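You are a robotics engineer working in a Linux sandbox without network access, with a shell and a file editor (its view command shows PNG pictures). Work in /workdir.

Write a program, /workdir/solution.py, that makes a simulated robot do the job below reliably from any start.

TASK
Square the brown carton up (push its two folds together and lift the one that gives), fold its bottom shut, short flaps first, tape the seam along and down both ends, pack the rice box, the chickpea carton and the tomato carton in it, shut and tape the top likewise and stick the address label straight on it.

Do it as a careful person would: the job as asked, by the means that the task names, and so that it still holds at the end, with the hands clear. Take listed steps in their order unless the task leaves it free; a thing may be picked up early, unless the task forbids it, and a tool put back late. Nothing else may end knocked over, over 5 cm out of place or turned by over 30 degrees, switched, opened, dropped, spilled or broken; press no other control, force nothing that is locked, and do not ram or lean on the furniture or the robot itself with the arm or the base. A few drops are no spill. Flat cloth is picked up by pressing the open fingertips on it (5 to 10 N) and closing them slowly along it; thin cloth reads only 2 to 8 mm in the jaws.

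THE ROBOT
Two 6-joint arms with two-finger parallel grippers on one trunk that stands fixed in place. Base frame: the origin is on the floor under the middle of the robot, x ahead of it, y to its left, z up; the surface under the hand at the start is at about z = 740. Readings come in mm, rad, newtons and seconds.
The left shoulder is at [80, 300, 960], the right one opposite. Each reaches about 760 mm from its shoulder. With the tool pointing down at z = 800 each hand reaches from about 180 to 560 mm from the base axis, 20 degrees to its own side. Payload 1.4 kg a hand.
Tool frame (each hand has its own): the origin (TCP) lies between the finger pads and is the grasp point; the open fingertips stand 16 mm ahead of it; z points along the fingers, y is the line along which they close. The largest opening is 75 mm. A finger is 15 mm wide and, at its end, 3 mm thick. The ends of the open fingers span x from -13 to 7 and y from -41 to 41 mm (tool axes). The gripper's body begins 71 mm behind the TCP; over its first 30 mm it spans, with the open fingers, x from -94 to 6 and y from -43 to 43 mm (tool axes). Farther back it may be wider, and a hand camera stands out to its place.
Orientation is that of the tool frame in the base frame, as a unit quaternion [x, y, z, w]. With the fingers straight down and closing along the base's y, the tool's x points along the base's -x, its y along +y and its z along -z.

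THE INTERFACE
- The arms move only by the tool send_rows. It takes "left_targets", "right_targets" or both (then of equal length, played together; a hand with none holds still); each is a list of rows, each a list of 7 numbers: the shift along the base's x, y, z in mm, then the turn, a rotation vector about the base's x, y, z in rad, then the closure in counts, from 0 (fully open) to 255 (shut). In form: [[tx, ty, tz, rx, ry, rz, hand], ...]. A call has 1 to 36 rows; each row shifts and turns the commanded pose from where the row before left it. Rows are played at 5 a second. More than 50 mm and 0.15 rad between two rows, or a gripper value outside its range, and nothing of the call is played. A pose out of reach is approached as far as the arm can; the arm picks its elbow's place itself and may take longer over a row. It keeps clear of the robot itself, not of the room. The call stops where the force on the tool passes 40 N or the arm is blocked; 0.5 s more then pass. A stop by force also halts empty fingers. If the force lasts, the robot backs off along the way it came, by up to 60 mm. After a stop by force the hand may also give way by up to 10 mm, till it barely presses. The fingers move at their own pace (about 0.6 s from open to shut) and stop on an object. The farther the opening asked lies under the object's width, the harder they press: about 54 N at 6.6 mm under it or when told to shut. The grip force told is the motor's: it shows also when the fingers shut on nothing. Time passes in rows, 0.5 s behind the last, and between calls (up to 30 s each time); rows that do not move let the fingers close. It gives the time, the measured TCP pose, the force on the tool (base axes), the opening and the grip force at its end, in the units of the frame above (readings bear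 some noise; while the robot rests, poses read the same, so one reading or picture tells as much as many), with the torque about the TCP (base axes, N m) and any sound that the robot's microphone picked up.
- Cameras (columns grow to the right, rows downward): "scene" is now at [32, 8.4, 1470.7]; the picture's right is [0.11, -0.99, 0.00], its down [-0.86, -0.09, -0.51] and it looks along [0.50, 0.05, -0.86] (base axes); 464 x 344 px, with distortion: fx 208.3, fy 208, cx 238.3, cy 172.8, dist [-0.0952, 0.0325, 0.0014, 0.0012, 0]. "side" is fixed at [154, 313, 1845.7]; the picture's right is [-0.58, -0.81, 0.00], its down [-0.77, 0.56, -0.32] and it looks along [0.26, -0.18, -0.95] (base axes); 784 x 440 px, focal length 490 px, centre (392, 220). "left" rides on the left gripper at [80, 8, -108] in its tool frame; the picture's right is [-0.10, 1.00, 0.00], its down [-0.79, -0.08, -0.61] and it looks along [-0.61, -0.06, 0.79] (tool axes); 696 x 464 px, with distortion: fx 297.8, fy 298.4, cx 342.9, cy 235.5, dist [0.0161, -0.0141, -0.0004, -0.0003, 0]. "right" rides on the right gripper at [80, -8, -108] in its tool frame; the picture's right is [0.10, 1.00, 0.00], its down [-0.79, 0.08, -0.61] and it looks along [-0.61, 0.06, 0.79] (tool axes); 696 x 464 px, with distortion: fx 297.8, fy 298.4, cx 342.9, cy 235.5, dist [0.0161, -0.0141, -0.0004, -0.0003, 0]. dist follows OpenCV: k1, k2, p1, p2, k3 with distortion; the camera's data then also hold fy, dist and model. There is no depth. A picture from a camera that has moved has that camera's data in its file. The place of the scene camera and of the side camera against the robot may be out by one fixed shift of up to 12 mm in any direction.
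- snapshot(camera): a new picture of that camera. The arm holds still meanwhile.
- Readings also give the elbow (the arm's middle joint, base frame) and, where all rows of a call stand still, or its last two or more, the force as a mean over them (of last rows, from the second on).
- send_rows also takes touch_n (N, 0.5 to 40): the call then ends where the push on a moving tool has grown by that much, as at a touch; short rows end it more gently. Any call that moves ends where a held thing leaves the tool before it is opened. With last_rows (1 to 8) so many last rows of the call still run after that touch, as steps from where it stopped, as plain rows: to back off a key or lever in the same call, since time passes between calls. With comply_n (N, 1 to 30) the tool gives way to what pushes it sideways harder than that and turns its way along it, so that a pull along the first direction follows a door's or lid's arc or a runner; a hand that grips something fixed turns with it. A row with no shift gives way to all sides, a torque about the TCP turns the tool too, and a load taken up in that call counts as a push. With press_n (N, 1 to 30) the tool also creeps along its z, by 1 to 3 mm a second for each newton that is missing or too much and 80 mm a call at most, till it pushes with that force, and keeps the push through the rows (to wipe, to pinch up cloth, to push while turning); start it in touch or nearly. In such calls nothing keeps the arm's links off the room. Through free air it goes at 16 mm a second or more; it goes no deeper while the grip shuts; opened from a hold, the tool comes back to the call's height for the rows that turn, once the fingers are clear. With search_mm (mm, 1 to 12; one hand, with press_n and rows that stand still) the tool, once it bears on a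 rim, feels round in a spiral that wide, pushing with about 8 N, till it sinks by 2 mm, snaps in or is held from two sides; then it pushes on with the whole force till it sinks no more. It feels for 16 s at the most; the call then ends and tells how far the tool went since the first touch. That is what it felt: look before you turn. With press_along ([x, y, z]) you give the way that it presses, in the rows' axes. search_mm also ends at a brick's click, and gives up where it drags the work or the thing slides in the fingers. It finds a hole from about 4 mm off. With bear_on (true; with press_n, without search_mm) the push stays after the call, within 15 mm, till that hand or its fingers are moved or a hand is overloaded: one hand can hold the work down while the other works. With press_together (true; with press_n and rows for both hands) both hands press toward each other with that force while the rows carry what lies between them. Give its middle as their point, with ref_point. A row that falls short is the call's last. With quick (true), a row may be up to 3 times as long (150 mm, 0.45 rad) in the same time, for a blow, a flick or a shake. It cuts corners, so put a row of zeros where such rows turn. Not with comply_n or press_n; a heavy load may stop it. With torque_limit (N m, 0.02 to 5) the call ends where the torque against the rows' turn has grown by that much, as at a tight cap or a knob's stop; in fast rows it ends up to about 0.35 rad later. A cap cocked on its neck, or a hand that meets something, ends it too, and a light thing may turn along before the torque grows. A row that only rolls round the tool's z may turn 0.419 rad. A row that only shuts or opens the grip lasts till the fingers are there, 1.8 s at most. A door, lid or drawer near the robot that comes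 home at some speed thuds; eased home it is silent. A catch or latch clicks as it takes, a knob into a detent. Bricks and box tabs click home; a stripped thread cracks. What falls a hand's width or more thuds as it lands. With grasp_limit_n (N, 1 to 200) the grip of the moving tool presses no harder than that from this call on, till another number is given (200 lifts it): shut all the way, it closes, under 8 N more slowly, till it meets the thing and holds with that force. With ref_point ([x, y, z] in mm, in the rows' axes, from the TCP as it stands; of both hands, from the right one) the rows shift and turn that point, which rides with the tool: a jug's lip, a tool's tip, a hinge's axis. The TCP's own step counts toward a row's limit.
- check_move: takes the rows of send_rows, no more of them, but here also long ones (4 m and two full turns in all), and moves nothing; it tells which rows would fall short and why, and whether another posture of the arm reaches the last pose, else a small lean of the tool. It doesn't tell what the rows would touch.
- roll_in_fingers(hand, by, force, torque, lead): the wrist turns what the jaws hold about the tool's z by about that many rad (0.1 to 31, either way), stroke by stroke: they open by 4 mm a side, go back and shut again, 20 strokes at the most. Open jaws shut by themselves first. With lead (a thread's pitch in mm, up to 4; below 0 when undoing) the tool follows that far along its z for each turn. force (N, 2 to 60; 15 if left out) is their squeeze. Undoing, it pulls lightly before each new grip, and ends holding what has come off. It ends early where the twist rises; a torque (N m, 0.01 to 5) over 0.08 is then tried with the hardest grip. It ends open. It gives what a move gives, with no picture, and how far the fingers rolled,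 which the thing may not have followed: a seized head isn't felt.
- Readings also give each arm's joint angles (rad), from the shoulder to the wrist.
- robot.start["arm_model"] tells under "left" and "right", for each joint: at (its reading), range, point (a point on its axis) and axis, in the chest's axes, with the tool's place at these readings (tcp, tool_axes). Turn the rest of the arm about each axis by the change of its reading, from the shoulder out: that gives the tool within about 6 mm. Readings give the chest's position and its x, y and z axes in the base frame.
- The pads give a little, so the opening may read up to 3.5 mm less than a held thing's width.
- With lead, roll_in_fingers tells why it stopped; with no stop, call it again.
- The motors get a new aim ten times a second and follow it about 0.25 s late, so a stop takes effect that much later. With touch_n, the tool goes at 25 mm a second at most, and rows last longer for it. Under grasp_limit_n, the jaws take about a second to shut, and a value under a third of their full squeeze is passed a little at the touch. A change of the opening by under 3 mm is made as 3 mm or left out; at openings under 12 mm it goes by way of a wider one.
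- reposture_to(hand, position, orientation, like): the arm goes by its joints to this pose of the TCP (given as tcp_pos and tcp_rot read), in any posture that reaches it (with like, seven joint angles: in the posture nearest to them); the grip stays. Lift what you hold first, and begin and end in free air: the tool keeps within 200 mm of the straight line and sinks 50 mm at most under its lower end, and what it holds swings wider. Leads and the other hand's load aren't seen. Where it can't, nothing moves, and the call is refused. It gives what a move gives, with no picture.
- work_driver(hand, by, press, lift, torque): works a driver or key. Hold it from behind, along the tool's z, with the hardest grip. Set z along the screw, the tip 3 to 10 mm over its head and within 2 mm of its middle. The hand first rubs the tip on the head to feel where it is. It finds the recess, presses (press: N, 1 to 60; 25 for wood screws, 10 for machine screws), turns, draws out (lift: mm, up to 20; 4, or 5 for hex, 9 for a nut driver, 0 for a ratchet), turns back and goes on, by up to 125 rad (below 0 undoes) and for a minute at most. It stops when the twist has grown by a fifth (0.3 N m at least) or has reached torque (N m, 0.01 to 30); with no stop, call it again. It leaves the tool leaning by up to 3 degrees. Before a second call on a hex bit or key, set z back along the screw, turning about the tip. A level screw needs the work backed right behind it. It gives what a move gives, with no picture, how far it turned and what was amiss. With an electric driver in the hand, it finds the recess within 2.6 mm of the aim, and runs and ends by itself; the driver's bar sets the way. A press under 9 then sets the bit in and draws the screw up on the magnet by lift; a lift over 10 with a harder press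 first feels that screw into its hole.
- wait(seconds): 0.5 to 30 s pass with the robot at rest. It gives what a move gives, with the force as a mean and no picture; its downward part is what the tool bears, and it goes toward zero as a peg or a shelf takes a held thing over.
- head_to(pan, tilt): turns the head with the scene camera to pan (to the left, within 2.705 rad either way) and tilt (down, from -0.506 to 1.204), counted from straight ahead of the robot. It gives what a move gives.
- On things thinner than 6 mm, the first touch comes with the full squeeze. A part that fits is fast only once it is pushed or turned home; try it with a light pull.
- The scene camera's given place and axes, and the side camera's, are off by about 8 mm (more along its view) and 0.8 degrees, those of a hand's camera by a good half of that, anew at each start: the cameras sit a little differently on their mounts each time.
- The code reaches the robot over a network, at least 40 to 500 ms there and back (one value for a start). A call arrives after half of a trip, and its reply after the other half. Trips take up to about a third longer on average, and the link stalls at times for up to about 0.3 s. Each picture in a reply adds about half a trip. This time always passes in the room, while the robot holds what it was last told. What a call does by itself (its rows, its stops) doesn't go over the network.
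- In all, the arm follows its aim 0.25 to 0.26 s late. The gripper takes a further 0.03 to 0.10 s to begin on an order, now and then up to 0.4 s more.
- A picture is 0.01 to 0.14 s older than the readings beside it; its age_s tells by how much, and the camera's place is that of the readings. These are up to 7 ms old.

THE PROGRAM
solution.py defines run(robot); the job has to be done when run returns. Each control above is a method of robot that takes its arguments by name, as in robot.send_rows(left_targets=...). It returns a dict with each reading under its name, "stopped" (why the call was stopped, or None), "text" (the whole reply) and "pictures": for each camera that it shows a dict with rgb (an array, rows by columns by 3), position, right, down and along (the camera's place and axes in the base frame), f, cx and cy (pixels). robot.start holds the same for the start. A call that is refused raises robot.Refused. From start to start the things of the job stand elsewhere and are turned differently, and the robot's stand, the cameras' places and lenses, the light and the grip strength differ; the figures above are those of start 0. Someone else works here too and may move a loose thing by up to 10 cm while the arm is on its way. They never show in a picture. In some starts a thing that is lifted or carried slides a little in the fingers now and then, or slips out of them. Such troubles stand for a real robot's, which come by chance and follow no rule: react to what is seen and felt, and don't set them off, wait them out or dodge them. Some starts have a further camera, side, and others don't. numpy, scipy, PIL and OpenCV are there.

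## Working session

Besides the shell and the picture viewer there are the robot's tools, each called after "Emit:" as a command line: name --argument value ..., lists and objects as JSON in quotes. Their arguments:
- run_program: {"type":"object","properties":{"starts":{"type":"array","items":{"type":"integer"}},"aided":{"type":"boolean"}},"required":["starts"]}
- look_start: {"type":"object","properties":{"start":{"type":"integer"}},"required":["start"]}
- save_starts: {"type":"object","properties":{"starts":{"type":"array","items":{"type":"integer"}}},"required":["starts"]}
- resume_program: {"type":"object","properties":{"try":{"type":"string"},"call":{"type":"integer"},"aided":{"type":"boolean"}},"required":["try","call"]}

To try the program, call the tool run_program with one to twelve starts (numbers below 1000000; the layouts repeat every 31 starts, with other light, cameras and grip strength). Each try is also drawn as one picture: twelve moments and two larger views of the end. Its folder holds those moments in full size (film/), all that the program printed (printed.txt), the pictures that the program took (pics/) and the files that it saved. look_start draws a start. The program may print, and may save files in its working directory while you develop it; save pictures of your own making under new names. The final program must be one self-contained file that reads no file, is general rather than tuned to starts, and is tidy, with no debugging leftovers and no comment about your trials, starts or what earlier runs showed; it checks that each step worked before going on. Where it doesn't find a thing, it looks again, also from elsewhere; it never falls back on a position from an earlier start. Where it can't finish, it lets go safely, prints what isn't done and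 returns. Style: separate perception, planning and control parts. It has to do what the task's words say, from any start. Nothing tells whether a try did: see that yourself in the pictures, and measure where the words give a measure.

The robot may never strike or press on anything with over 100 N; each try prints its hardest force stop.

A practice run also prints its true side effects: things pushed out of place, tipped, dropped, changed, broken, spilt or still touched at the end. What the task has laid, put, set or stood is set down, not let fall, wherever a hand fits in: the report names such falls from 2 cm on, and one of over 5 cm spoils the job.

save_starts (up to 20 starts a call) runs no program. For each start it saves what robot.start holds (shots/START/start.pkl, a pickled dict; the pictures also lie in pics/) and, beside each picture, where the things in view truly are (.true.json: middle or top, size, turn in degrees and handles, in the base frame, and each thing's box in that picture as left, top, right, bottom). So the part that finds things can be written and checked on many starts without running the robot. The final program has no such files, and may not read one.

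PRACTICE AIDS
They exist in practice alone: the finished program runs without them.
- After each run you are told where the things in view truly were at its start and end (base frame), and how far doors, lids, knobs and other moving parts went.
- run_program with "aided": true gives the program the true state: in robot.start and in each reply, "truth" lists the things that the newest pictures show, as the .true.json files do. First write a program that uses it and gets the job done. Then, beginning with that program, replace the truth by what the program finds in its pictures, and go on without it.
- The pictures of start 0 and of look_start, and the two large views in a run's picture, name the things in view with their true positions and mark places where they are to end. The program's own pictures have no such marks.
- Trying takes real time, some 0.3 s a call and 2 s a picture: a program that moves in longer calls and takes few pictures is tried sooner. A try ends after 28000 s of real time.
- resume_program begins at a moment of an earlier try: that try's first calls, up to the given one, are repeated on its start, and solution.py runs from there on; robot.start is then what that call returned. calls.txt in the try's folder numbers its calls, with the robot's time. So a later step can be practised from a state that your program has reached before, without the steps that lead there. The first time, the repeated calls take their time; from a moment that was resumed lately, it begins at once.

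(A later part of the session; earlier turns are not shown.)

```bash
cd /workdir; cat src/00_base.py src/05_camera.py src/10_shapes.py
```

```text
import contextlib
import copy
import itertools

import cv2
import numpy as np
from scipy.sparse.csgraph import dijkstra
from scipy.spatial.transform import Rotation as Rot

HANDS = ("left", "right")
SIDE = {"left": 1.0, "right": -1.0}
EX, EY, EZ = np.eye(3)
TABLE = 740.0
TIP = np.array([1.0, 0.0, 16.0])  # the fingertips in the tool frame


class Failure(Exception):
    """A step that could not be finished."""


class Dropped(Failure):
    """What a hand held has left it."""


def vec(*a):
    return np.array(a, float)


def unit(v):
    v = np.asarray(v, float)
    return v / np.linalg.norm(v)


def turn(axis, deg):
    """Rotation matrix about an axis."""
    return Rot.from_rotvec(unit(axis) * np.radians(deg)).as_matrix()


def frame(z, y):
    """Tool orientation with the fingers along z, closing as nearly as can be along y."""
    z = unit(z)
    y = unit(np.asarray(y, float) - z * np.dot(y, z))
    return np.column_stack([np.cross(y, z), y, z])


def frame_zx(z, x):
    """Tool orientation with the fingers along z and the camera's side towards x."""
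    return frame(z, np.cross(z, x))


def rotvec(R):
    return Rot.from_matrix(R).as_rotvec()


def pose_of(x):
    """A pose from a shift in mm and a rotation vector in degrees."""
    return np.asarray(x[:3], float), Rot.from_rotvec(np.radians(x[3:6])).as_matrix()


def wrap(deg, period=360.0):
    return (deg + period / 2) % period - period / 2


class ArmModel:
    """Closed-form kinematics of one arm, elbow up."""
    RANGE = np.array([[-2.583, 2.583], [-1.536, 2.059], [0.035, 3.054],
                      [-1.536, 1.536], [0.035, 3.107], [-2.059, 2.059]])
    UPPER, FORE, BEND = 264.0, float(np.hypot(245.0, 60.0)), float(np.arctan2(60.0, 245.0))
    SPRING = np.array([330.0, 330.0, 330.0, 13.5, 13.3, 9.5])  # N m per rad

    def __init__(self, hand):
        self.base = vec(60.0, 300.0 * SIDE[hand], 960.0)

    def solve(self, p, R):
        """Joint angles, and the least distance to a joint's end (rad; below 0: out of reach)."""
        x, z = R[:, 0], R[:, 2]
        wrist = p - 166.3 * z - 44.0 * x
        d = wrist - self.base
        q1 = np.arctan2(d[1], d[0])
        r, t = vec(np.cos(q1), np.sin(q1), 0), vec(-np.sin(q1), np.cos(q1), 0)
        pitch = np.arctan2(z @ r, z[2]) % (2 * np.pi)
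        a = np.sin(pitch) * r + np.cos(pitch) * EZ
        q5 = np.pi / 2 + np.arcsin(np.clip(z @ t, -1, 1))
        x0 = np.cos(pitch) * r - np.sin(pitch) * EZ
        q6 = np.arctan2(-x0 @ R[:, 1], x0 @ x)
        j4 = wrist - 74.0 * a
        shoulder = self.base + 20.0 * r
        e = j4 - shoulder
        dist = np.linalg.norm(e)
        c = (dist ** 2 - self.UPPER ** 2 - self.FORE ** 2) / (2 * self.UPPER * self.FORE)
        bend = np.arccos(np.clip(c, -1, 1))
        q2 = np.arctan2(e @ r, e[2]) - np.arctan2(self.FORE * np.sin(bend), self.UPPER + self.FORE * np.cos(bend))
        q3 = bend + self.BEND
        q = vec(q1, q2, q3, pitch - q2 - q3, q5, q6)
        margin = min(np.min(q - self.RANGE[:, 0]), np.min(self.RANGE[:, 1] - q),
                     (self.UPPER + self.FORE - 3 - dist) / 100.0)
        return q, margin

    def margin(self, p, R):
        return self.solve(p, R)[1]

    def links(self, q):
        """Tool position and orientation, elbow, fourth joint and wrist at joint angles (any leading shape)."""
        q = np.moveaxis(np.asarray(q, float), -1, 0)[..., None]
        r, t = np.cos(q[0]) * EX + np.sin(q[0]) * EY, np.cos(q[0]) * EY - np.sin(q[0]) * EX
        along = lambda angle: np.sin(angle) * r + np.cos(angle) * EZ
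        elbow = self.base + 20 * r + self.UPPER * along(q[1])
        j4 = elbow + self.FORE * along(q[1] + q[2] - self.BEND)
        a, b = along(q[1] + q[2] + q[3]), along(q[1] + q[2] + q[3] + np.pi / 2)
        wrist = j4 + 74 * a
        z, c = np.sin(q[4]) * a - np.cos(q[4]) * t, np.cos(q[4]) * a + np.sin(q[4]) * t
        x, y = np.cos(q[5]) * b + np.sin(q[5]) * c, np.cos(q[5]) * c - np.sin(q[5]) * b
        return wrist + 166.3 * z + 44 * x, np.stack([x, y, z], -1), elbow, j4, wrist

    def place(self, q):
        """The tool pose at these joint angles."""
        return self.links(q)[:2]

    def joints(self, pose):
        return np.clip(self.solve(*pose[:2])[0], self.RANGE[:, 0], self.RANGE[:, 1])

    def pushing(self, p, R, loads):
        """The pose to command so that the soft arm, at (p, R), exerts forces at points of the tool frame."""
        if not loads:
            return p, R
        q = self.solve(p, R)[0]
        ps, Rs = self.place(q + np.vstack([np.zeros(6), np.eye(6) * 1e-5]))
        torque = np.zeros(6)
        for force, local in loads:
            points = ps + Rs @ np.asarray(local, float)
            torque += (points[1:] - points[0]) @ force / 1e-2
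        p1, R1 = self.place(q + torque / self.SPRING)
        return p + p1 - ps[0], R1 @ Rs[0].T @ R


# ---------------------------------------------------------------- perception: pictures and outlines

class View:
    """One picture, freed of its distortion, with its camera's place. error: how the camera truly sits on its mount."""

    def __init__(self, pic, zoom, error=np.zeros(6)):
        lens = np.array([[pic["f"], 0, pic["cx"]], [0, pic.get("fy", pic["f"]), pic["cy"]], [0, 0, 1.0]])
        self.size = tuple(int(n * zoom * 1.1) for n in pic["rgb"].shape[1::-1])
        self.focal, self.middle = pic["f"] * zoom, np.array(self.size) / 2
        ideal = np.array([[self.focal, 0, self.middle[0]], [0, self.focal, self.middle[1]], [0, 0, 1.0]])
        maps = cv2.initUndistortRectifyMap(lens, np.array(pic.get("dist", np.zeros(5)), float), None, ideal, self.size, cv2.CV_32FC1)
        self.rgb = cv2.remap(pic["rgb"].astype(np.float32), *maps, cv2.INTER_LINEAR, borderMode=cv2.BORDER_REPLICATE)
        self.inside = cv2.remap(np.ones(pic["rgb"].shape[:2], np.float32), *maps, cv2.INTER_LINEAR) > 0.99
        self.told = np.array(pic["position"], float), Rot.from_matrix(
            np.column_stack([pic["right"], pic["down"], pic["along"]])).as_matrix()
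        self.origin, self.axes = compose(self.told, pose_of(error))

    def project(self, points):
        """Pixels of base-frame points (any leading shape)."""
        c = (np.asarray(points, float) - self.origin) @ self.axes
        return c[..., :2] / np.maximum(c[..., 2:], 10.0) * self.focal + self.middle

    def pixels(self):
        return np.dstack(np.meshgrid(*map(np.arange, self.size)))

    def on_level(self, pixels, height):
        """Where the pixels' rays come to that height."""
        d = (np.asarray(pixels, float) - self.middle) / self.focal @ self.axes.T[:2] + self.axes[:, 2]
        return self.origin + d * (height - self.origin[2]) / d[..., 2:]

    def sample(self, image, points):
        return lookup(image, self.project(points))

    def mask(self, solids):
        """1 where these solids show; each is given by the points of its convex hull."""
        mask = np.zeros(self.size[::-1], np.uint8)
        for solid in solids:
            cv2.fillConvexPoly(mask, cv2.convexHull(np.round(self.project(solid) * 8).astype(np.int32)), 1, shift=3)
        return mask

    def covered(self, spheres, margin):
        """Where these spheres may show."""
        mask, depths = np.zeros(self.size[::-1], np.uint8), (spheres[:, :3] - self.origin) @ self.axes[:, 2]
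        for pixel, radius, depth in zip(self.project(spheres[:, :3]), spheres[:, 3] + margin, depths):
            if depth > 30:
                slant = np.hypot(1, np.linalg.norm(pixel - self.middle) / self.focal)
                cv2.circle(mask, tuple(int(x) for x in pixel), int(radius / depth * self.focal * min(slant, 1.5)), 1, -1)
        return mask > 0


def lookup(image, pixels):
    pixels = np.asarray(pixels, np.float32)
    return cv2.remap(image, pixels[..., 0], pixels[..., 1], cv2.INTER_LINEAR)


def grid(origin, row_step, column_step, rows, columns):
    r, c = np.mgrid[:rows, :columns]
    return np.asarray(origin, float) + r[..., None] * row_step + c[..., None] * column_step


def outline(view, solids):
    """Points along the outline of some solids, as weights of their corners, and the outward normals in the picture."""
    pixels, ends = view.project(np.vstack(solids)), np.cumsum([0] + [len(solid) for solid in solids])
    weights, normals = [], []
    for first, last in zip(ends, ends[1:]):
        hull = first + cv2.convexHull(pixels[first:last].astype(np.float32), returnPoints=False)[:, 0]
        for i, j in zip(hull, np.roll(hull, -1)):
            d = pixels[j] - pixels[i]
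            count = int(np.clip(np.linalg.norm(d) / 3, 1, 60))
            share = (np.arange(count) + 0.5) / count
            weights.append(np.zeros((count, len(pixels))))
            weights[-1][:, i], weights[-1][:, j] = 1 - share, share
            normals += [vec(d[1], -d[0]) / (np.linalg.norm(d) + 1e-9)] * count
    weights, normals = np.vstack(weights), np.array(normals)
    beside = view.project(weights @ np.vstack(solids)) + 1.8 * normals
    free = lookup(view.mask(solids).astype(np.float32), beside[None])[0] < 0.5
    return weights[free], normals[free]


def snap(view, evidence, shape, guess, leeway, reach):
    """Fits the outline of shape(parameters), a list of solids, to where the evidence drops, within reach pixels.
    leeway: how far each parameter may be off. Gives the parameters and the share of the visible outline that was found."""
    guess, leeway, known = np.array(guess, float), np.array(leeway, float), (evidence != 0).astype(np.float32)
    x, found = guess.copy(), 0.0
    for span in (reach, (reach + 3) / 2, 3, 3):
        weights, normals = outline(view, shape(x))
        points = lambda p: view.project(weights @ np.vstack(shape(p)))
        at, offsets = points(x), np.arange(-span - 3, span + 3.1, 0.5)
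        lines = at[:, None] + normals[:, None] * offsets[:, None]
        sums, seen = np.cumsum(lookup(evidence, lines), 1), np.cumsum(lookup(known, lines), 1)
        seen, offsets = seen[:, 10:-2] - seen[:, 2:-10] > 7.5, offsets[6:-6] + 0.25
        steps = (2 * sums[:, 6:-6] - sums[:, :-12] - sums[:, 12:]) / 12 * seen
        peak = np.argmax(steps * (1 - 0.3 * (offsets / span) ** 2), 1)
        height = steps[np.arange(len(at)), peak]
        near = np.maximum(steps - 0.7 * height[:, None], 0) * (np.abs(offsets - offsets[peak, None]) < 2.1)
        wanted, strength = near @ offsets / (near.sum(1) + 1e-9), np.clip(height * 4 - 0.6, 0, 1)
        slopes = np.column_stack([np.sum((points(x + step) - at) * normals, 1) * 100 for step in np.diag(leeway / 100)])
        trust = strength
        for scale in np.geomspace(span, max(span / 4, 1.2), 6):
            move = np.linalg.solve(slopes.T * trust @ slopes + 2 * np.eye(len(x)), slopes.T * trust @ wanted - 2 * (x - guess) / leeway)
            trust = strength / (1 + ((wanted - slopes @ move) / scale) ** 2) ** 2
        visible = max(np.sum(seen[:, len(offsets) // 2]), len(at) / 3)
        x, found = x + move * leeway, np.sum(strength * (np.abs(wanted - slopes @ move) < 1.5)) / visible
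    return x, found


def slide(view, layers, reach):
    """layers: pairs of evidence and solids, each hiding those before it. Finds the shift of up to reach pixels at which
    they cover most evidence; gives the sum of that, its mean over the pixels that bear any, and the shift on the table."""
    masks = [view.mask(solids) for _, solids in layers]
    u, v, width, height = cv2.boundingRect(np.bitwise_or.reduce(masks))
    if not width:
        return -np.inf, -1.0, np.zeros(2)
    hidden, total, known = np.zeros((height, width), np.float32), 0, 0
    for (evidence, _), mask in zip(layers[::-1], masks[::-1]):
        shown = mask[v:v + height, u:u + width] * (1 - hidden)
        hidden += shown
        around = np.pad(evidence, reach)[v:v + height + 2 * reach, u:u + width + 2 * reach]
        total = total + cv2.matchTemplate(around, shown, cv2.TM_CCORR)
        known = known + cv2.matchTemplate((around != 0).astype(np.float32), shown, cv2.TM_CCORR)
    _, score, _, at = cv2.minMaxLoc(total)
    middle = np.vstack(layers[-1][1]).mean(0)
    shift = view.on_level(view.project(middle) + at - reach, middle[2]) - middle
    return score, score / max(known[at[::-1]], hidden.sum() / 2), shift[:2]


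def search(view, look, guesses, reach):
    """Slides look(parameters), a list of layers, from each guess; the first two parameters are a place on the table.
    Gives the best sum of evidence, its mean and the parameters."""
    found = []
    for guess in guesses:
        x = np.array(guess, float)
        for span in (reach, 6):
            score, mean, shift = slide(view, look(x), span)
            x[:2] += shift
        found.append((score, mean, x))
    return max(found, key=lambda result: result[0])


def disc(centre, radius, axes=np.eye(3), length=0.0):
    """The corners of a round plate or cylinder about the third axis."""
    rim = [(radius * np.cos(a), radius * np.sin(a), z) for a in np.arange(16) * np.pi / 8 for z in {-length / 2, length / 2}]
    return centre + np.array(rim) @ axes.T


class Colours:
    """Evidence for each colour in a view: from -1 (another colour) to 1, and 0 where nothing can be told."""

    def __init__(self, view, hidden, grey):
        """grey: how the grey table shows to this camera."""
        r, g, b = np.moveaxis(view.rgb / grey, -1, 0)
        total = r + b + 0.08
        red, yellow = (r - g) / total, (g - b) / total
        warm = red + yellow
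        tests = {"card": [(warm - 0.14) / 0.14],
                 "grey": [(0.14 - warm) / 0.1],
                 "red": [(red - 0.26) / 0.12, (red - 2 * yellow) / 0.15],
                 "orange": [(warm - 0.4 + 0.5 * np.maximum(r - 1.25, 0)) / 0.08, (2 * yellow - red) / 0.1, (1.5 * red - yellow) / 0.08],
                 "yellow": [(yellow - 0.13) / 0.08, (yellow - 1.6 * red - 0.02) / 0.06],
                 "white": [(b - 1.15) / 0.35],
                 "dark": [(0.72 - r) / 0.25]}
        self.known = view.inside & ~hidden
        self.tests = tests

    def __getitem__(self, colour):
        return (np.clip(np.min(self.tests[colour], 0) + 1e-6, -1, 1) * self.known).astype(np.float32)

    def filled(self, colour, gaps, rim=0):
        """The same with print of up to so many pixels filled in, and the white within rim pixels of the colour counted in."""
        image = np.where(self.known, self[colour], -1)
        image = np.maximum(image, np.minimum(cv2.dilate(image, np.ones((2 * rim + 1,) * 2)), self["white"]))
        return (cv2.morphologyEx(image, cv2.MORPH_CLOSE, np.ones((gaps | 1,) * 2)) * self.known).astype(np.float32)


# ---------------------------------------------------------------- planning: shapes and clearance

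class Box:
    """An oriented box; axes is a rotation matrix or a heading in degrees."""

    def __init__(self, centre, size, axes=0.0):
        self.centre, self.half = np.array(centre, float), np.array(size, float) / 2
        self.axes = turn(EZ, axes) if np.isscalar(axes) else axes

    @property
    def pose(self):
        return self.centre, self.axes

    def distance(self, points):
        d = np.abs((points - self.centre) @ self.axes) - self.half
        return np.linalg.norm(np.maximum(d, 0), axis=-1) + np.minimum(d.max(-1), 0)

    def corners(self):
        return self.centre + (np.array(list(itertools.product((-1, 1), repeat=3))) * self.half) @ self.axes.T

    def moved(self, pose):
        """This box, given in the frame of a pose, in the base frame."""
        return Box(pose[0] + pose[1] @ self.centre, 2 * self.half, pose[1] @ self.axes)

    def spheres(self):
        """Rows of centre and radius that fill the box."""
        r = np.clip(self.half.min(), 10, 22)
        spans = [np.linspace(-max(h - r, 0), max(h - r, 0), int(np.ceil(h / r))) for h in self.half]
        centres = self.centre + np.array(list(itertools.product(*spans))) @ self.axes.T
        return np.column_stack([centres, np.full(len(centres), r * 1.1)])


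def compose(pose, local):
    return pose[0] + pose[1] @ local[0], pose[1] @ local[1]


def inverse(pose):
    return -pose[1].T @ pose[0], pose[1].T


def raised(pose, height):
    return pose[0] + EZ * height, pose[1]


def tool_at(R, point, local=TIP):
    """The tool pose that puts a point of the tool frame at a point of the base frame."""
    return np.asarray(point, float) - R @ np.asarray(local, float), R


def heading(direction):
    return np.degrees(np.arctan2(direction[1], direction[0]))


# Spheres (x, y, z, radius) in the tool frame; a finger's y counts outward from its pad.
FINGER = np.array([[1, 1.5, 14, 2], [-7, 2, 8, 2.5], [1, 4, 2, 5], [-15, 3, -3, 4], [-2, 7, -12, 8],
                   [-22, 6, -14, 7], [-5, 11, -28, 11], [-26, 11, -30, 11], [-46, 9, -33, 10], [-66, 9, -43, 10],
                   [-84, 9, -47, 9], [-6, 13, -45, 12], [-30, 13, -46, 12], [-55, 13, -48, 11]], float)
PALM = np.array([[x, y, -65, 13] for x in (-7, -32, -56, -81) for y in (-30, 0, 30)]
                + [[-44, 0, z, 29] for z in (-95, -120, -145, -166)] + [[-80, 0, -88, 17]]
                + [[x, 0, -116, 9] for x in (0, 20, 40, 60)] + [[85, 0, -113, 19]], float)
NOTHING = np.zeros((0, 4))
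ARM = {h: ArmModel(h) for h in HANDS}


def arm_spheres(hand, q, opening, held=NOTHING):
    """Spheres that fill a hand, what it holds, its wrist and arm, at joint angles (any leading shape)."""
    p, R, elbow, j4, wrist = ARM[hand].links(q)
    outer = FINGER + vec(0, opening / 2, 0, 0)
    local = np.vstack([outer, outer * vec(1, -1, 1, 1), PALM, held])
    across = np.cross(EZ, wrist - ARM[hand].base)
    back = np.cross((wrist - j4) / 74, across / np.linalg.norm(across, axis=-1, keepdims=True))
    links = [wrist + 45 * back, wrist + 68 * back, (wrist + j4) / 2 + 35 * back] + \
            [j4 + (elbow - j4) * k for k in np.linspace(0, 1, 6)] + [elbow + (ARM[hand].base - elbow) * k for k in (0.18, 0.36, 0.54)]
    centres = np.concatenate([p[..., None, :] + local[:, :3] @ np.swapaxes(R, -1, -2), np.stack(links, -2)], -2)
    radii = np.concatenate([local[:, 3], [33, 33, 30, 42, 42, 42, 42, 45, 48, 45, 45, 45]])
    return np.concatenate([centres, np.broadcast_to(radii[:, None], centres.shape[:-1] + (1,))], -1)


def spheres_at(hand, poses, opening, held=NOTHING):
    return arm_spheres(hand, [ARM[hand].joints(pose) for pose in poses], opening, held)


def reach(hand, poses):
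    """The least joint margin over these poses."""
    return min(ARM[hand].margin(*pose[:2]) for pose in poses)


def clearance(spheres, boxes):
    return min([np.min(b.distance(spheres[..., :3]) - spheres[..., 3]) for b in boxes] + [1e3])


def gap_between(one, other):
    """Least gap between two sets of spheres, for each leading index."""
    d = np.linalg.norm(one[..., :, None, :3] - other[..., None, :, :3], axis=-1)
    return np.min(d - one[..., :, None, 3] - other[..., None, :, 3], axis=(-1, -2))


def route(hand, start, end, opening, held, boxes, other, room=40.0):
    """Joint angles from start to end that keep clear of the boxes and of the other arm's spheres."""
    def gaps(q):
        s = arm_spheres(hand, q, opening, held)
        return np.stack([np.min(b.distance(s[..., :3]) - s[..., 3], -1) for b in boxes] + [gap_between(s, other)], -1)

    def line(a, b):
        return np.linspace(a, b, int(np.abs(b - a).max() / 0.07) + 2)

    limits, ends = ARM[hand].RANGE, np.array([start, end])
    at_ends = gaps(ends) - 2

    def free(q):
        away = np.abs(q[:, None] - ends).max(-1)[..., None] * 60
        return np.all(gaps(q) >= np.minimum(room, np.min(at_ends + away, 1)), -1)

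    if free(line(start, end)).all():
        return line(start, end)[1:]
    rng = np.random.default_rng(0)
    around = start + (end - start) * rng.choice([0, 0.5, 1], (420, 1))
    nodes = around + rng.normal(size=(420, 6)) * vec(0.6, 0.6, 0.6, 1, 0.7, 0.7) * rng.uniform(0.1, 1, (420, 1))
    nodes = np.clip(nodes, limits[:, 0] + 0.12, limits[:, 1] - 0.12)
    nodes = np.vstack([ends, nodes[free(nodes)]])
    cost = np.linalg.norm((nodes[:, None] - nodes) * vec(1, 1, 1, 0.6, 0.5, 0.3), axis=-1) ** 1.2 + 0.15
    passed = set()
    for _ in range(600):
        before, path = dijkstra(cost, indices=1, return_predecessors=True)[1], [0]
        if before[0] < 0:
            break
        while path[-1] != 1:
            path.append(before[path[-1]])
        for edge in zip(path, path[1:]):
            if edge not in passed and not free(line(nodes[edge[0]], nodes[edge[1]])).all():
                cost[edge] = cost[edge[::-1]] = 0
                break
            passed.add(edge)
        else:
            return np.vstack([line(nodes[i], nodes[j])[1:] for i, j in zip(path, path[1:])])
    return route(hand, start, end, opening, held, boxes, other, room - 15) if room > 20 else None
```

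```bash
cd /workdir; cat src/12_things.py src/14_eyes.py
```

```text
# ---------------------------------------------------------------- planning: the things of the job

RICE, CHICKPEA, TOMATO, GUN, FEEDER = "rice box", "chickpea carton", "tomato carton", "tape gun", "label feeder"
ITEMS = {RICE: (135, 56, 40), CHICKPEA: (125, 56, 42), TOMATO: (95, 54, 38)}
HAND_FOR = {RICE: "left", CHICKPEA: "left", TOMATO: "right", GUN: "right"}

# The gun's frame, as it lies: x to its nose, z up, the origin in the middle of its outline.
GUN_PARTS = [Box((-89, -17, 0), (128, 26, 36)), Box((36, 7.5, 0), (104, 104, 58)), Box((112, -30, 0), (82, 62, 58))]
GUN_HEIGHT, GUN_WEIGHT, GUN_MASS_CENTRE = 29.0, 4.4, vec(20, 0, 0)
ROLLER, ROLLER_RADIUS = vec(141.5, -50.5, 0), 12.0

# The feeder in the frame of the label that lies on it: y away from the label's free end.
LABEL = (76.0, 114.0)
FEEDER_HEIGHT = 75.0
FEEDER_PARTS = [Box((0, 26, -37.5), (120, 118, 75)), Box((0, 0, 0), LABEL + (3,))]


class Carton:
    """The carton's measures and where it is. Its frame: x along the seams, y from its top to its bottom."""
    LENGTH, WIDTH, BOARD, FLAP = 240.0, 170.0, 3.5, 85.0
    SHORT_HINGE, LONG_HINGE, END = 47.0, 50.5, 123.5

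    SPREAD, CREASED, FOLDED = -38.0, 92.0, (48.0, 48.0)  # the angles to which flaps spring back

    def __init__(self, xy, psi, tip=0.0, flat=False, shut=0, short=0.0, long=(0.0, 0.0)):
        """psi: heading of its x. tip: 0 on its side, 90 bottom up, 270 upright. shut: how many of its ends are taped.
        short, long: how far the upper flaps are folded in, of the long ones the near one first."""
        self.psi, self.tip, self.flat, self.shut, self.short, self.long = psi, tip, flat, shut, short, long
        self.folded = min(long) > 0
        self.left = turn(EZ, psi)[:, 0]
        self.ahead = np.cross(self.left, EZ)
        self.axes = turn(EZ, psi) @ turn(EX, tip)
        flaps = [self.BOARD / 2 if shut > k else 60.0 if self.folded and shut == k else self.FLAP for k in (0, 1)]
        bottom, top = self.LONG_HINGE + vec(*flaps)
        if flat:
            self.local = Box((-self.WIDTH / 2, 0, 0), (self.LENGTH + self.WIDTH, bottom + top, 14))
        else:
            self.local = Box((0, (bottom - top) / 2, 0),
                             (self.LENGTH + 2 * self.BOARD, bottom + top, self.WIDTH + 2 * self.BOARD))
        self.centre = vec(xy[0], xy[1], TABLE - np.min(self.local.corners() @ self.axes[2]))
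        self.pose = self.centre, self.axes
        self.box = self.local.moved(self.pose)
        self.rim = self.centre[2] + self.LONG_HINGE + self.BOARD / 2  # the upper face when it stands shut

    def but(self, **changes):
        return Carton(**{**dict(xy=self.centre, psi=self.psi, tip=self.tip, flat=self.flat, shut=self.shut,
                                short=self.short, long=self.long), **changes})

    def taped(self):
        return self.but(shut=1 if self.tip == 90 else 2, short=0.0, long=(0.0, 0.0))

    def untaped(self):
        return self.but(shut=0 if self.tip == 90 else 1, short=self.CREASED, long=self.FOLDED)

    def distance(self, other):
        """How far a corner lies at most from that of the carton in another place."""
        return np.linalg.norm(self.box.corners() - other.box.corners(), axis=1).max()

    def point(self, left, ahead, height):
        """A point by its offsets from the carton's middle and its height in the base frame."""
        return self.centre * vec(1, 1, 0) + self.left * left + self.ahead * ahead + EZ * height

    def offsets(self, point):
        """How far a point lies to the left of the middle of the upper face, ahead of it and over it."""
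        d = point - self.point(0, 0, self.rim)
        return vec(d @ self.left, d @ self.ahead, d[2])

    def parts(self):
        return [self.box] + [self.short_flap(side, self.short) for side in (1, -1) if self.short < 0]

    def solids(self, skew=0.0):
        """The corners of its convex parts. skew: how far the end walls lean to the right while it lies on its side."""
        if self.flat:
            return [Box(self.point(-self.WIDTH / 2, 0, TABLE + 4), (2 * self.local.half[0] + 3, 2 * self.local.half[1], 8), self.psi).corners()]
        if (self.tip, self.shut) in ((90, 0), (270, 1)):
            flaps = [self.short_flap(side, self.short) for side in (1, -1)] + list(map(self.long_flap, (-1, 1), self.long))
            return [part.corners() for part in [self.body()] + flaps]
        corners = self.box.corners()
        return [corners + (corners[:, 2:] - TABLE) * (turn(self.ahead, skew) @ EZ - EZ)]

    def body(self):
        """All of the standing carton that is below its upper flaps."""
        height = self.rim - TABLE
        return Box(self.point(0, 0, TABLE + height / 2), 2 * self.local.half * vec(1, 0, 0) + vec(0, self.WIDTH + 7, height), self.psi)

    def inside(self):
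        return Box(self.point(0, 0, TABLE + 30), (self.LENGTH, self.WIDTH, 50), self.psi)

    def on_long_flap(self, away, angle, along, out):
        """A point of the upper far (away = 1) or near (away = -1) long flap when that is folded in by the angle."""
        up = EZ * np.cos(np.radians(angle)) - self.ahead * away * np.sin(np.radians(angle))
        return self.point(along, away * self.WIDTH / 2, self.rim - self.BOARD / 2) + up * out

    def on_short_flap(self, side, angle, across, out):
        """A point of the upper left (side = 1) or right (side = -1) short flap when that is folded in by the angle."""
        up = EZ * np.cos(np.radians(angle)) - self.left * side * np.sin(np.radians(angle))
        return self.point(side * self.LENGTH / 2, across, self.rim - 1.5 * self.BOARD) + up * out

    def short_flap(self, side, angle):
        return Box(self.on_short_flap(side, angle, 0, self.FLAP / 2), (self.BOARD, self.WIDTH, self.FLAP),
                   turn(self.ahead, side * angle) @ turn(EZ, self.psi))

    def shell(self):
        """The walls and the flaps of the open carton."""
        height = 2 * self.LONG_HINGE
        return [part for k in (1, -1) for part in (
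            Box(self.point(0, k * (self.WIDTH + self.BOARD) / 2, self.centre[2] + self.FLAP / 2),
                (self.LENGTH, self.BOARD, height + self.FLAP), self.psi),
            Box(self.point(k * (self.LENGTH + self.BOARD) / 2, 0, self.centre[2]), (self.BOARD, self.WIDTH, height), self.psi),
            self.short_flap(k, self.short))]

    def long_flap(self, away, angle):
        return Box(self.on_long_flap(away, angle, 0, self.FLAP / 2), (self.LENGTH, self.BOARD, self.FLAP),
                   turn(self.left, -away * angle) @ turn(EZ, self.psi))


class Room:
    """Where everything is believed to be."""
    FIXED = [Box((800, 0, TABLE - 100), (1200, 2400, 200)), Box((0, 0, 850), (320, 830, 84)),
             Box((0, 0, 1200), (70, 70, 700)), Box((60, 300, 930), (110, 110, 130)), Box((60, -300, 930), (110, 110, 130))]

    def __init__(self):
        self.poses = {}
        self.sizes = dict(ITEMS)  # length, width and height as each item lies
        self.carton = None
        self.edge = 250.0  # the table's front

    def imagined(self, carton, *without):
        """The room as it would be with that carton and without the named things."""
        room = copy.copy(self)
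        room.carton, room.poses = carton, {name: pose for name, pose in self.poses.items() if name not in without}
        return room

    @property
    def carton_in_way(self):
        return self.carton is not None and not self.carton.flat

    def parts(self, name):
        return {GUN: GUN_PARTS, FEEDER: FEEDER_PARTS}.get(name) or [Box((0, 0, 0), self.sizes[name])]

    def boxes(self, *without):
        """The obstacles but for the named ones."""
        found = [part.moved(pose) for name, pose in self.poses.items() if name not in without for part in self.parts(name)]
        if "carton" not in without:
            found += self.carton.parts() if self.carton else [Box((600, 0, TABLE), (800, 1600, 160))]
        back = Box((self.edge + 600, -50, TABLE + 200), (400, 560, 400))
        return found + [back] + self.FIXED[("table" in without):]

    def lay_on_side(self, name):
        length, width, height = self.sizes[name]
        self.sizes[name], self.poses[name] = (length, height, width), raised(self.poses[name], (width - height) / 2)

    def spheres(self, name, pose):
        return np.vstack([part.moved(pose).spheres() for part in self.parts(name)])


# ---------------------------------------------------------------- perception: finding the things

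# The cameras are checked on the robot itself: on its top, and on the end of a finger (tool frame, y from its pad).
PLATFORM = Box((45, 0, 892), (224, 816, 0)).corners()[::2]
FINGER_END = np.array([(5.4, 0, 16), (-2.7, 0, 16), (5.4, 2.6, 16), (-26, 0, -10), (6, 7.6, -10), (6, 0, -10)])
COLOUR_OF = {RICE: "orange", CHICKPEA: "yellow", TOMATO: "red"}
STRIPE = 9.0  # an item's face is pale along one edge


def appearance(name, pose, size):
    """Pairs of a colour and the solids that show it, each hiding those before it; the last is the sharpest."""
    def box(centre, measures):
        return Box(centre, measures).moved(pose).corners()

    if name == GUN:
        roll = compose(pose, (GUN_PARTS[1].centre, np.eye(3)))
        return [("orange", [disc(roll[0], 55, roll[1], 48)]),
                ("red", [box((-89, -16.7, 0), (128, 23, 34)), disc(roll[0] + 26 * roll[1][:, 2], 37, roll[1])])]
    if name == FEEDER:
        return [("dark", [box((0, 26, -39), (106, 108, 72))]), ("white", [box((0, 0, 0), LABEL + (0,))[::2]])]
    return [(COLOUR_OF[name], [box((0, 0, 0), size)])]


def layers_of(name, pose, size, evidence):
    """The same with the evidence for each colour; an item also has to stand out from what is around it."""
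    layers = [(evidence[colour], solids) for colour, solids in appearance(name, pose, size)]
    if name in ITEMS:
        return [(-layers[0][0], [Box((0, 0, 0), size + vec(44, 44, 0)).moved(pose).corners()])] + layers
    return layers


def evidence_for(name, colours, rim):
    if name in ITEMS:
        return {COLOUR_OF[name]: colours.filled(COLOUR_OF[name], rim, rim)}
    if name == FEEDER:
        return {"dark": colours["dark"], "white": colours.filled("white", rim + 3)}
    return {colour: colours.filled(colour, 3) for colour in ("orange", "red")}


def placed(x):
    """A pose from x, y, heading and height, and from two tilts if they are given."""
    return vec(x[0], x[1], x[3]), turn(EZ, x[2]) @ pose_of([0, 0, 0, *x[4:], 0, 0, 0])[1]


def parameters(pose):
    return vec(pose[0][0], pose[0][1], heading(pose[1][:, 0]), pose[0][2])


class Eyes:
    """Looks with the head's camera and the hands' ones, and tells the room what it finds."""
    TILT = 1.1

    def __init__(self, hands, room):
        self.hands, self.room = hands, room
        self.mounts, self.greys, self.pan = {}, {}, None
        self.brown = None  # where the scene camera sees the carton's colour without the carton

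    def scene(self, pan=0.0):
        if pan != self.pan:
            self.hands.robot.head_to(pan=pan, tilt=self.TILT)
            self.count()  # DEV
            self.pan = pan
        picture = self.hands.picture("scene")
        if "scene" not in self.mounts:
            self.check_head(View(picture, 1.0))
        view = View(picture, 1.0, self.mounts["scene"])
        return view, Colours(view, view.covered(self.arms(), 10), self.greys["scene"])

    def hand_view(self, hand):
        view = View(self.hands.picture(hand), 0.6, self.mounts[hand])
        return view, Colours(view, self.behind_fingers(view, hand), self.greys[hand])

    def behind_fingers(self, view, hand):
        return view.covered(self.hands.spheres(hand)[:2 * len(FINGER) + 12], 1)

    def arms(self):
        bases = [np.append(ARM[hand].base + EZ * z, 45) for hand in HANDS for z in (-40, 20, 70)]
        return np.vstack([self.hands.spheres(hand) for hand in HANDS] + bases)

    # ---- the first look

    def survey(self):
        self.mounts.pop("scene", None)
        view, colours = self.scene()
        self.room.edge = self.table_edge(view, colours)
        self.room.carton = self.flat_carton(view, colours)
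        self.room.poses.clear()
        for name in (GUN, FEEDER, *ITEMS):
            self.find(name, (view, colours))
        things = self.room.carton.solids() + [solid for name in self.room.poses for solid in self.solids(name)]
        before_table = view.on_level(view.pixels(), TABLE)[..., 0] < self.room.edge + 6
        brown = (colours["card"] > -0.2) & colours.known & (cv2.dilate(view.mask(things), np.ones((9, 9))) == 0)
        self.brown = before_table | (cv2.dilate(brown.astype(np.uint8), np.ones((3, 3))) > 0)

    def check_head(self, view):
        warm, hidden = view.rgb @ vec(1.5, 0, -1), view.covered(self.arms(), 0) | ~view.inside
        evidence = (1.7 - warm / np.median(warm[~hidden & (view.mask([PLATFORM]) > 0)])) * ~hidden
        self.calibrate("scene", view, hidden, evidence, [PLATFORM], (7, 7, 10, 0.6, 0.6, 0.6))

    def check_hand(self, hand):
        view, (p, R) = View(self.hands.picture(hand), 0.6), self.hands.pose(hand)
        ends = [(FINGER_END + EY * self.hands.opening(hand) / 2) * vec(1, side, 1) @ R.T + p for side in (1, -1)]
        self.calibrate(hand, view, self.behind_fingers(view, hand) | ~view.inside, -1.2 * np.log(view.rgb.sum(2) + 20),
                       ends, (4, 4, 5, 0.45, 0.45, 0.45))

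    def calibrate(self, camera, view, hidden, evidence, solids, leeway):
        """Finds how a camera sits on its mount, and how it shows the grey table."""
        def shown(error):
            p, R = compose(compose(view.told, inverse(pose_of(error))), inverse(view.told))
            return [solid @ R.T + p for solid in solids]

        mount, found = snap(view, evidence.astype(np.float32), shown, np.zeros(6), leeway, 13)
        print('   mount', camera, mount, round(found, 2))  # DEV
        pixels = view.rgb[(view.mask([Box((520, 0, TABLE), (300, 900, 0)).corners()]) > 0) & ~hidden]
        warm = (pixels[:, 0] - pixels[:, 2]) / (pixels[:, 0] + pixels[:, 2] + 10)
        pixels = pixels[warm < np.percentile(warm, 10) + 0.08]
        self.greys[camera] = np.median(pixels[pixels[:, 1] > 0.7 * np.median(pixels[:, 1])], 0)
        self.mounts[camera] = mount if found > 0.25 else np.zeros(6)

    @staticmethod
    def table_edge(view, colours):
        share = np.mean(view.sample(colours["grey"], grid((206, -400, TABLE), 2 * EX, 4 * EY, 140, 200)) > 0, 1)
        return 206.0 + 2 * np.argmax(np.minimum(share[:-12], share[12:]) > 0.15)

    def flat_carton(self, view, colours):
        card, grey = colours["card"], colours["grey"]

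        def look(x):
            carton = Carton(x[:2], x[2], flat=True)
            return [(grey, [Box(carton.box.centre, 2 * carton.box.half + (50, 50, 0), x[2]).corners()]), (card, carton.solids())]

        _, mean, x = search(view, look, [(450, 80, psi) for psi in range(50, 135, 8)], 70)
        x, found = snap(view, card, lambda x: look(x)[1][1], x, (20, 20, 5), 7)
        print('   flat carton', x, round(mean, 2), round(found, 2))  # DEV
        if mean < 0.4 or found < 0.35:
            raise Failure("the flat carton is not to be seen")
        return Carton(x[:2], x[2], flat=True)

    # ---- loose things

    def solids(self, name):
        return [solid for _, solids in appearance(name, self.room.poses[name], self.room.sizes.get(name)) for solid in solids]

    def find(self, name, sight=None):
        """Looks for a thing all over the table; the head turns if it does not show straight ahead."""
        for pan in (0.0, 0.6, -0.6):
            if self.locate(name, *(sight if sight and not pan else self.scene(pan))):
                return
        raise Failure("the %s is not to be seen" % name)

    def locate(self, name, view, colours):
        room, size = self.room, self.room.sizes.get(name)
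        height = TABLE + (GUN_HEIGHT if name == GUN else FEEDER_HEIGHT if name == FEEDER else size[2] / 2)
        others = [solid for other in (GUN, FEEDER) if other != name and other in room.poses for solid in self.solids(other)]
        free = (view.mask(others + (room.carton.solids() if room.carton_in_way else [])) == 0) \
            & (np.abs(view.on_level(view.pixels(), height)[..., 0] - room.edge - 250) < 310)
        evidence = {colour: image * free for colour, image in evidence_for(name, colours, 2).items()}

        def look(x):
            return layers_of(name, placed(x), size, evidence)

        turns = range(-175, 180 if name == GUN else 0, 10)
        x = search(view, look, [(450, y, yaw, height) for y in (-450, 0, 450) for yaw in turns], 90)[2]
        _, mean, x = search(view, look, [x + vec(0, 0, yaw, 0) for yaw in range(-12, 13, 3)], 6)
        x, _ = snap(view, look(x)[-1][0], lambda x: look(x)[-1][1], x, (10, 10, 4, 0.01), 3)
        self.told(name, x, mean, size)  # DEV
        if mean < {GUN: 0.3, FEEDER: 0.45}.get(name, 0.55):
            return False
        if name in ITEMS and name in room.poses:
            before = heading(room.poses[name][1][:, 0])
            x[2] = before + wrap(x[2] - before, 180)
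        room.poses[name] = placed(x)
        return True

    def close_up(self, hand, name):
        """A thing's pose as the hand's readings would have it, or None if it is not about where it was thought to be."""
        view, colours = self.hand_view(hand)
        size, evidence, guess = self.room.sizes.get(name), evidence_for(name, colours, 10), parameters(self.room.poses[name])
        _, mean, x = search(view, lambda x: layers_of(name, placed(x), size, evidence),
                            [guess + vec(0, 0, yaw, 0) for yaw in (-12, -6, 0, 6, 12)], 40)
        if name in ITEMS:
            size, evidence = size - STRIPE * EY, {COLOUR_OF[name]: colours.filled(COLOUR_OF[name], 5)}
        evidence = layers_of(name, placed(x), size, evidence)[-1][0]

        def solids(x):
            return appearance(name, placed(x), size)[-1][1]

        x, found = snap(view, evidence, solids, np.append(x, (0, 0)), (12, 12, 6, 2 if name == GUN else 6, 1.5, 1.5), 15)
        p, R = placed(x)
        if name in ITEMS:
            pale = [np.median(view.sample(view.rgb, grid(p + R @ (size * vec(-0.3, side / 2, 0.5) + side * 3 * EY), R[:, 0] * 2,
                                                          R[:, 1] * side, 30, 4))[..., 2]) for side in (1, -1)]
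            p = p + R[:, 1] * STRIPE / 2 * np.sign(pale[0] - pale[1])
        self.told(name, np.concatenate([p[:2], x[2:]]), mean, found)  # DEV
        if mean < 0.3 or found < 0.3 or np.linalg.norm(x[:2] - guess[:2]) > 35:
            return None
        return p, turn(EZ, x[2])

    def share(self, hand, colour, solid):
        """How much of a solid shows a colour to a hand's camera."""
        view, colours = self.hand_view(hand)
        return np.sum((colours.filled(colour, 5) > 0) * view.mask([solid])) / max(view.mask([solid]).sum(), 1)

    # ---- the carton

    def card(self, view, colours):
        things = view.mask([solid for name in self.room.poses for solid in self.solids(name)])
        return colours["card"] * (~self.brown & (things == 0))

    def fit_carton(self, view, evidence, carton, reach=45):
        """The carton where it shows best near its expected place: the evidence for it, whether it is plain, and the carton."""
        def solids(x):
            return carton.but(xy=x[:2], psi=x[2]).solids(x[3])

        skews = (0, 18) if carton.tip == 0 and not carton.flat else (0,)
        guesses = [(*carton.centre[:2], carton.psi + yaw * reach / 45, skew) for yaw in (0, -9, 9, -20, 20) for skew in skews]
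        x = search(view, lambda x: [(evidence, solids(x))], guesses, reach)[2]
        x, found = snap(view, evidence, solids, x, (10, 10, 4, max(skews) + 0.01), 6)
        score, mean, _ = slide(view, [(evidence, solids(x))], 0)
        self.told_carton(carton.but(xy=x[:2], psi=x[2]), x, score, mean, found)  # DEV
        return score, mean > 0.45 and found > 0.35, carton.but(xy=x[:2], psi=x[2])

    def find_carton(self, *states):
        """Finds the carton in the likeliest of these states. Gives the number of that one, or None if it does not show."""
        view, colours = self.scene()
        evidence = self.card(view, colours)
        fits = [self.fit_carton(view, evidence, state) for state in states or [self.room.carton]]
        best = int(np.argmax([score for score, _, _ in fits]))
        if not fits[best][1]:
            return None
        self.room.carton = fits[best][2]
        return best

    def carton_moved(self):
        """Whether the carton, which the arms may hide in part, is clearly elsewhere than it was seen before."""
        view, colours = self.scene()
        evidence, before = self.card(view, colours), self.room.carton
        there = self.fit_carton(view, evidence, before, 0)
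        score, _, now = self.fit_carton(view, evidence, before)
        return now.distance(before) > 14 and (score > there[0] + 0.05 * abs(score) or there[1] and there[2].distance(before) > 14)

    def find_roller(self, carton, centre):
        """How far ahead of the seam the gun's roller is, by the black end that it turns to the camera."""
        view = self.scene()[0]

        def arc(radius, angles):
            return [(carton.left * np.sin(a) - EZ * np.cos(a)) * radius - carton.ahead * 25 for a in np.radians(angles)]

        places = grid(centre - carton.left * 18 - carton.ahead * 30, carton.left * 1.5, carton.ahead * 1.5, 25, 41)
        light = np.log(view.rgb[..., 0] + 8)
        black, beside = ([view.sample(light, places + d) for d in points] for points in (
            arc(6, (-70, -25, 25, 70)), arc(21, (-60, -30, 0, 30, 60))))
        contrast = cv2.GaussianBlur(np.mean(beside, 0) - np.mean(black, 0), (5, 5), 0) * (1 - 0.25 * np.linspace(-1, 1, 41) ** 2)
        best = np.unravel_index(np.argmax(contrast), contrast.shape)
        self.told_roller(carton, places[best], contrast[best])  # DEV
        return carton.offsets(places[best])[1] if contrast[best] > 0.5 else None

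    def taped_share(self):
        """How much of the upper seam has tape on both its sides."""
        view, c = self.scene()[0], self.room.carton
        r, _, b = np.moveaxis(view.sample(view.rgb, grid(c.point(-108, -60, c.rim), c.left * 4, c.ahead * 3, 55, 41))
                              / self.greys["scene"], -1, 0)
        warm = (r - b) / (r + b + 0.08)
        return np.mean(warm[:, 17:24].mean(1) > np.median(warm[:, [0, 1, 39, 40]]) + 0.13)

    def find_label(self):
        """The label's offsets on the carton's top and its angle to the seam, or None if it is not there."""
        view, colours = self.scene()
        c, white = self.room.carton, colours.filled("white", 5)

        def solids(x):
            return appearance(FEEDER, placed([*x, c.rim]), None)[-1][1]

        white = np.where(view.mask(c.solids()) > 0, white, -1).astype(np.float32)
        _, mean, x = search(view, lambda x: [(white, solids(x))], [(*c.centre[:2], c.psi + yaw) for yaw in range(0, 180, 10)], 30)
        x, _ = snap(view, white, solids, x, (10, 10, 6), 3)
        found = np.append(c.offsets(np.append(x[:2], 0))[:2], wrap(x[2] - c.psi - 90, 180))
        print('   label', found, round(mean, 2))  # DEV
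        return found if mean > 0.4 else None
```

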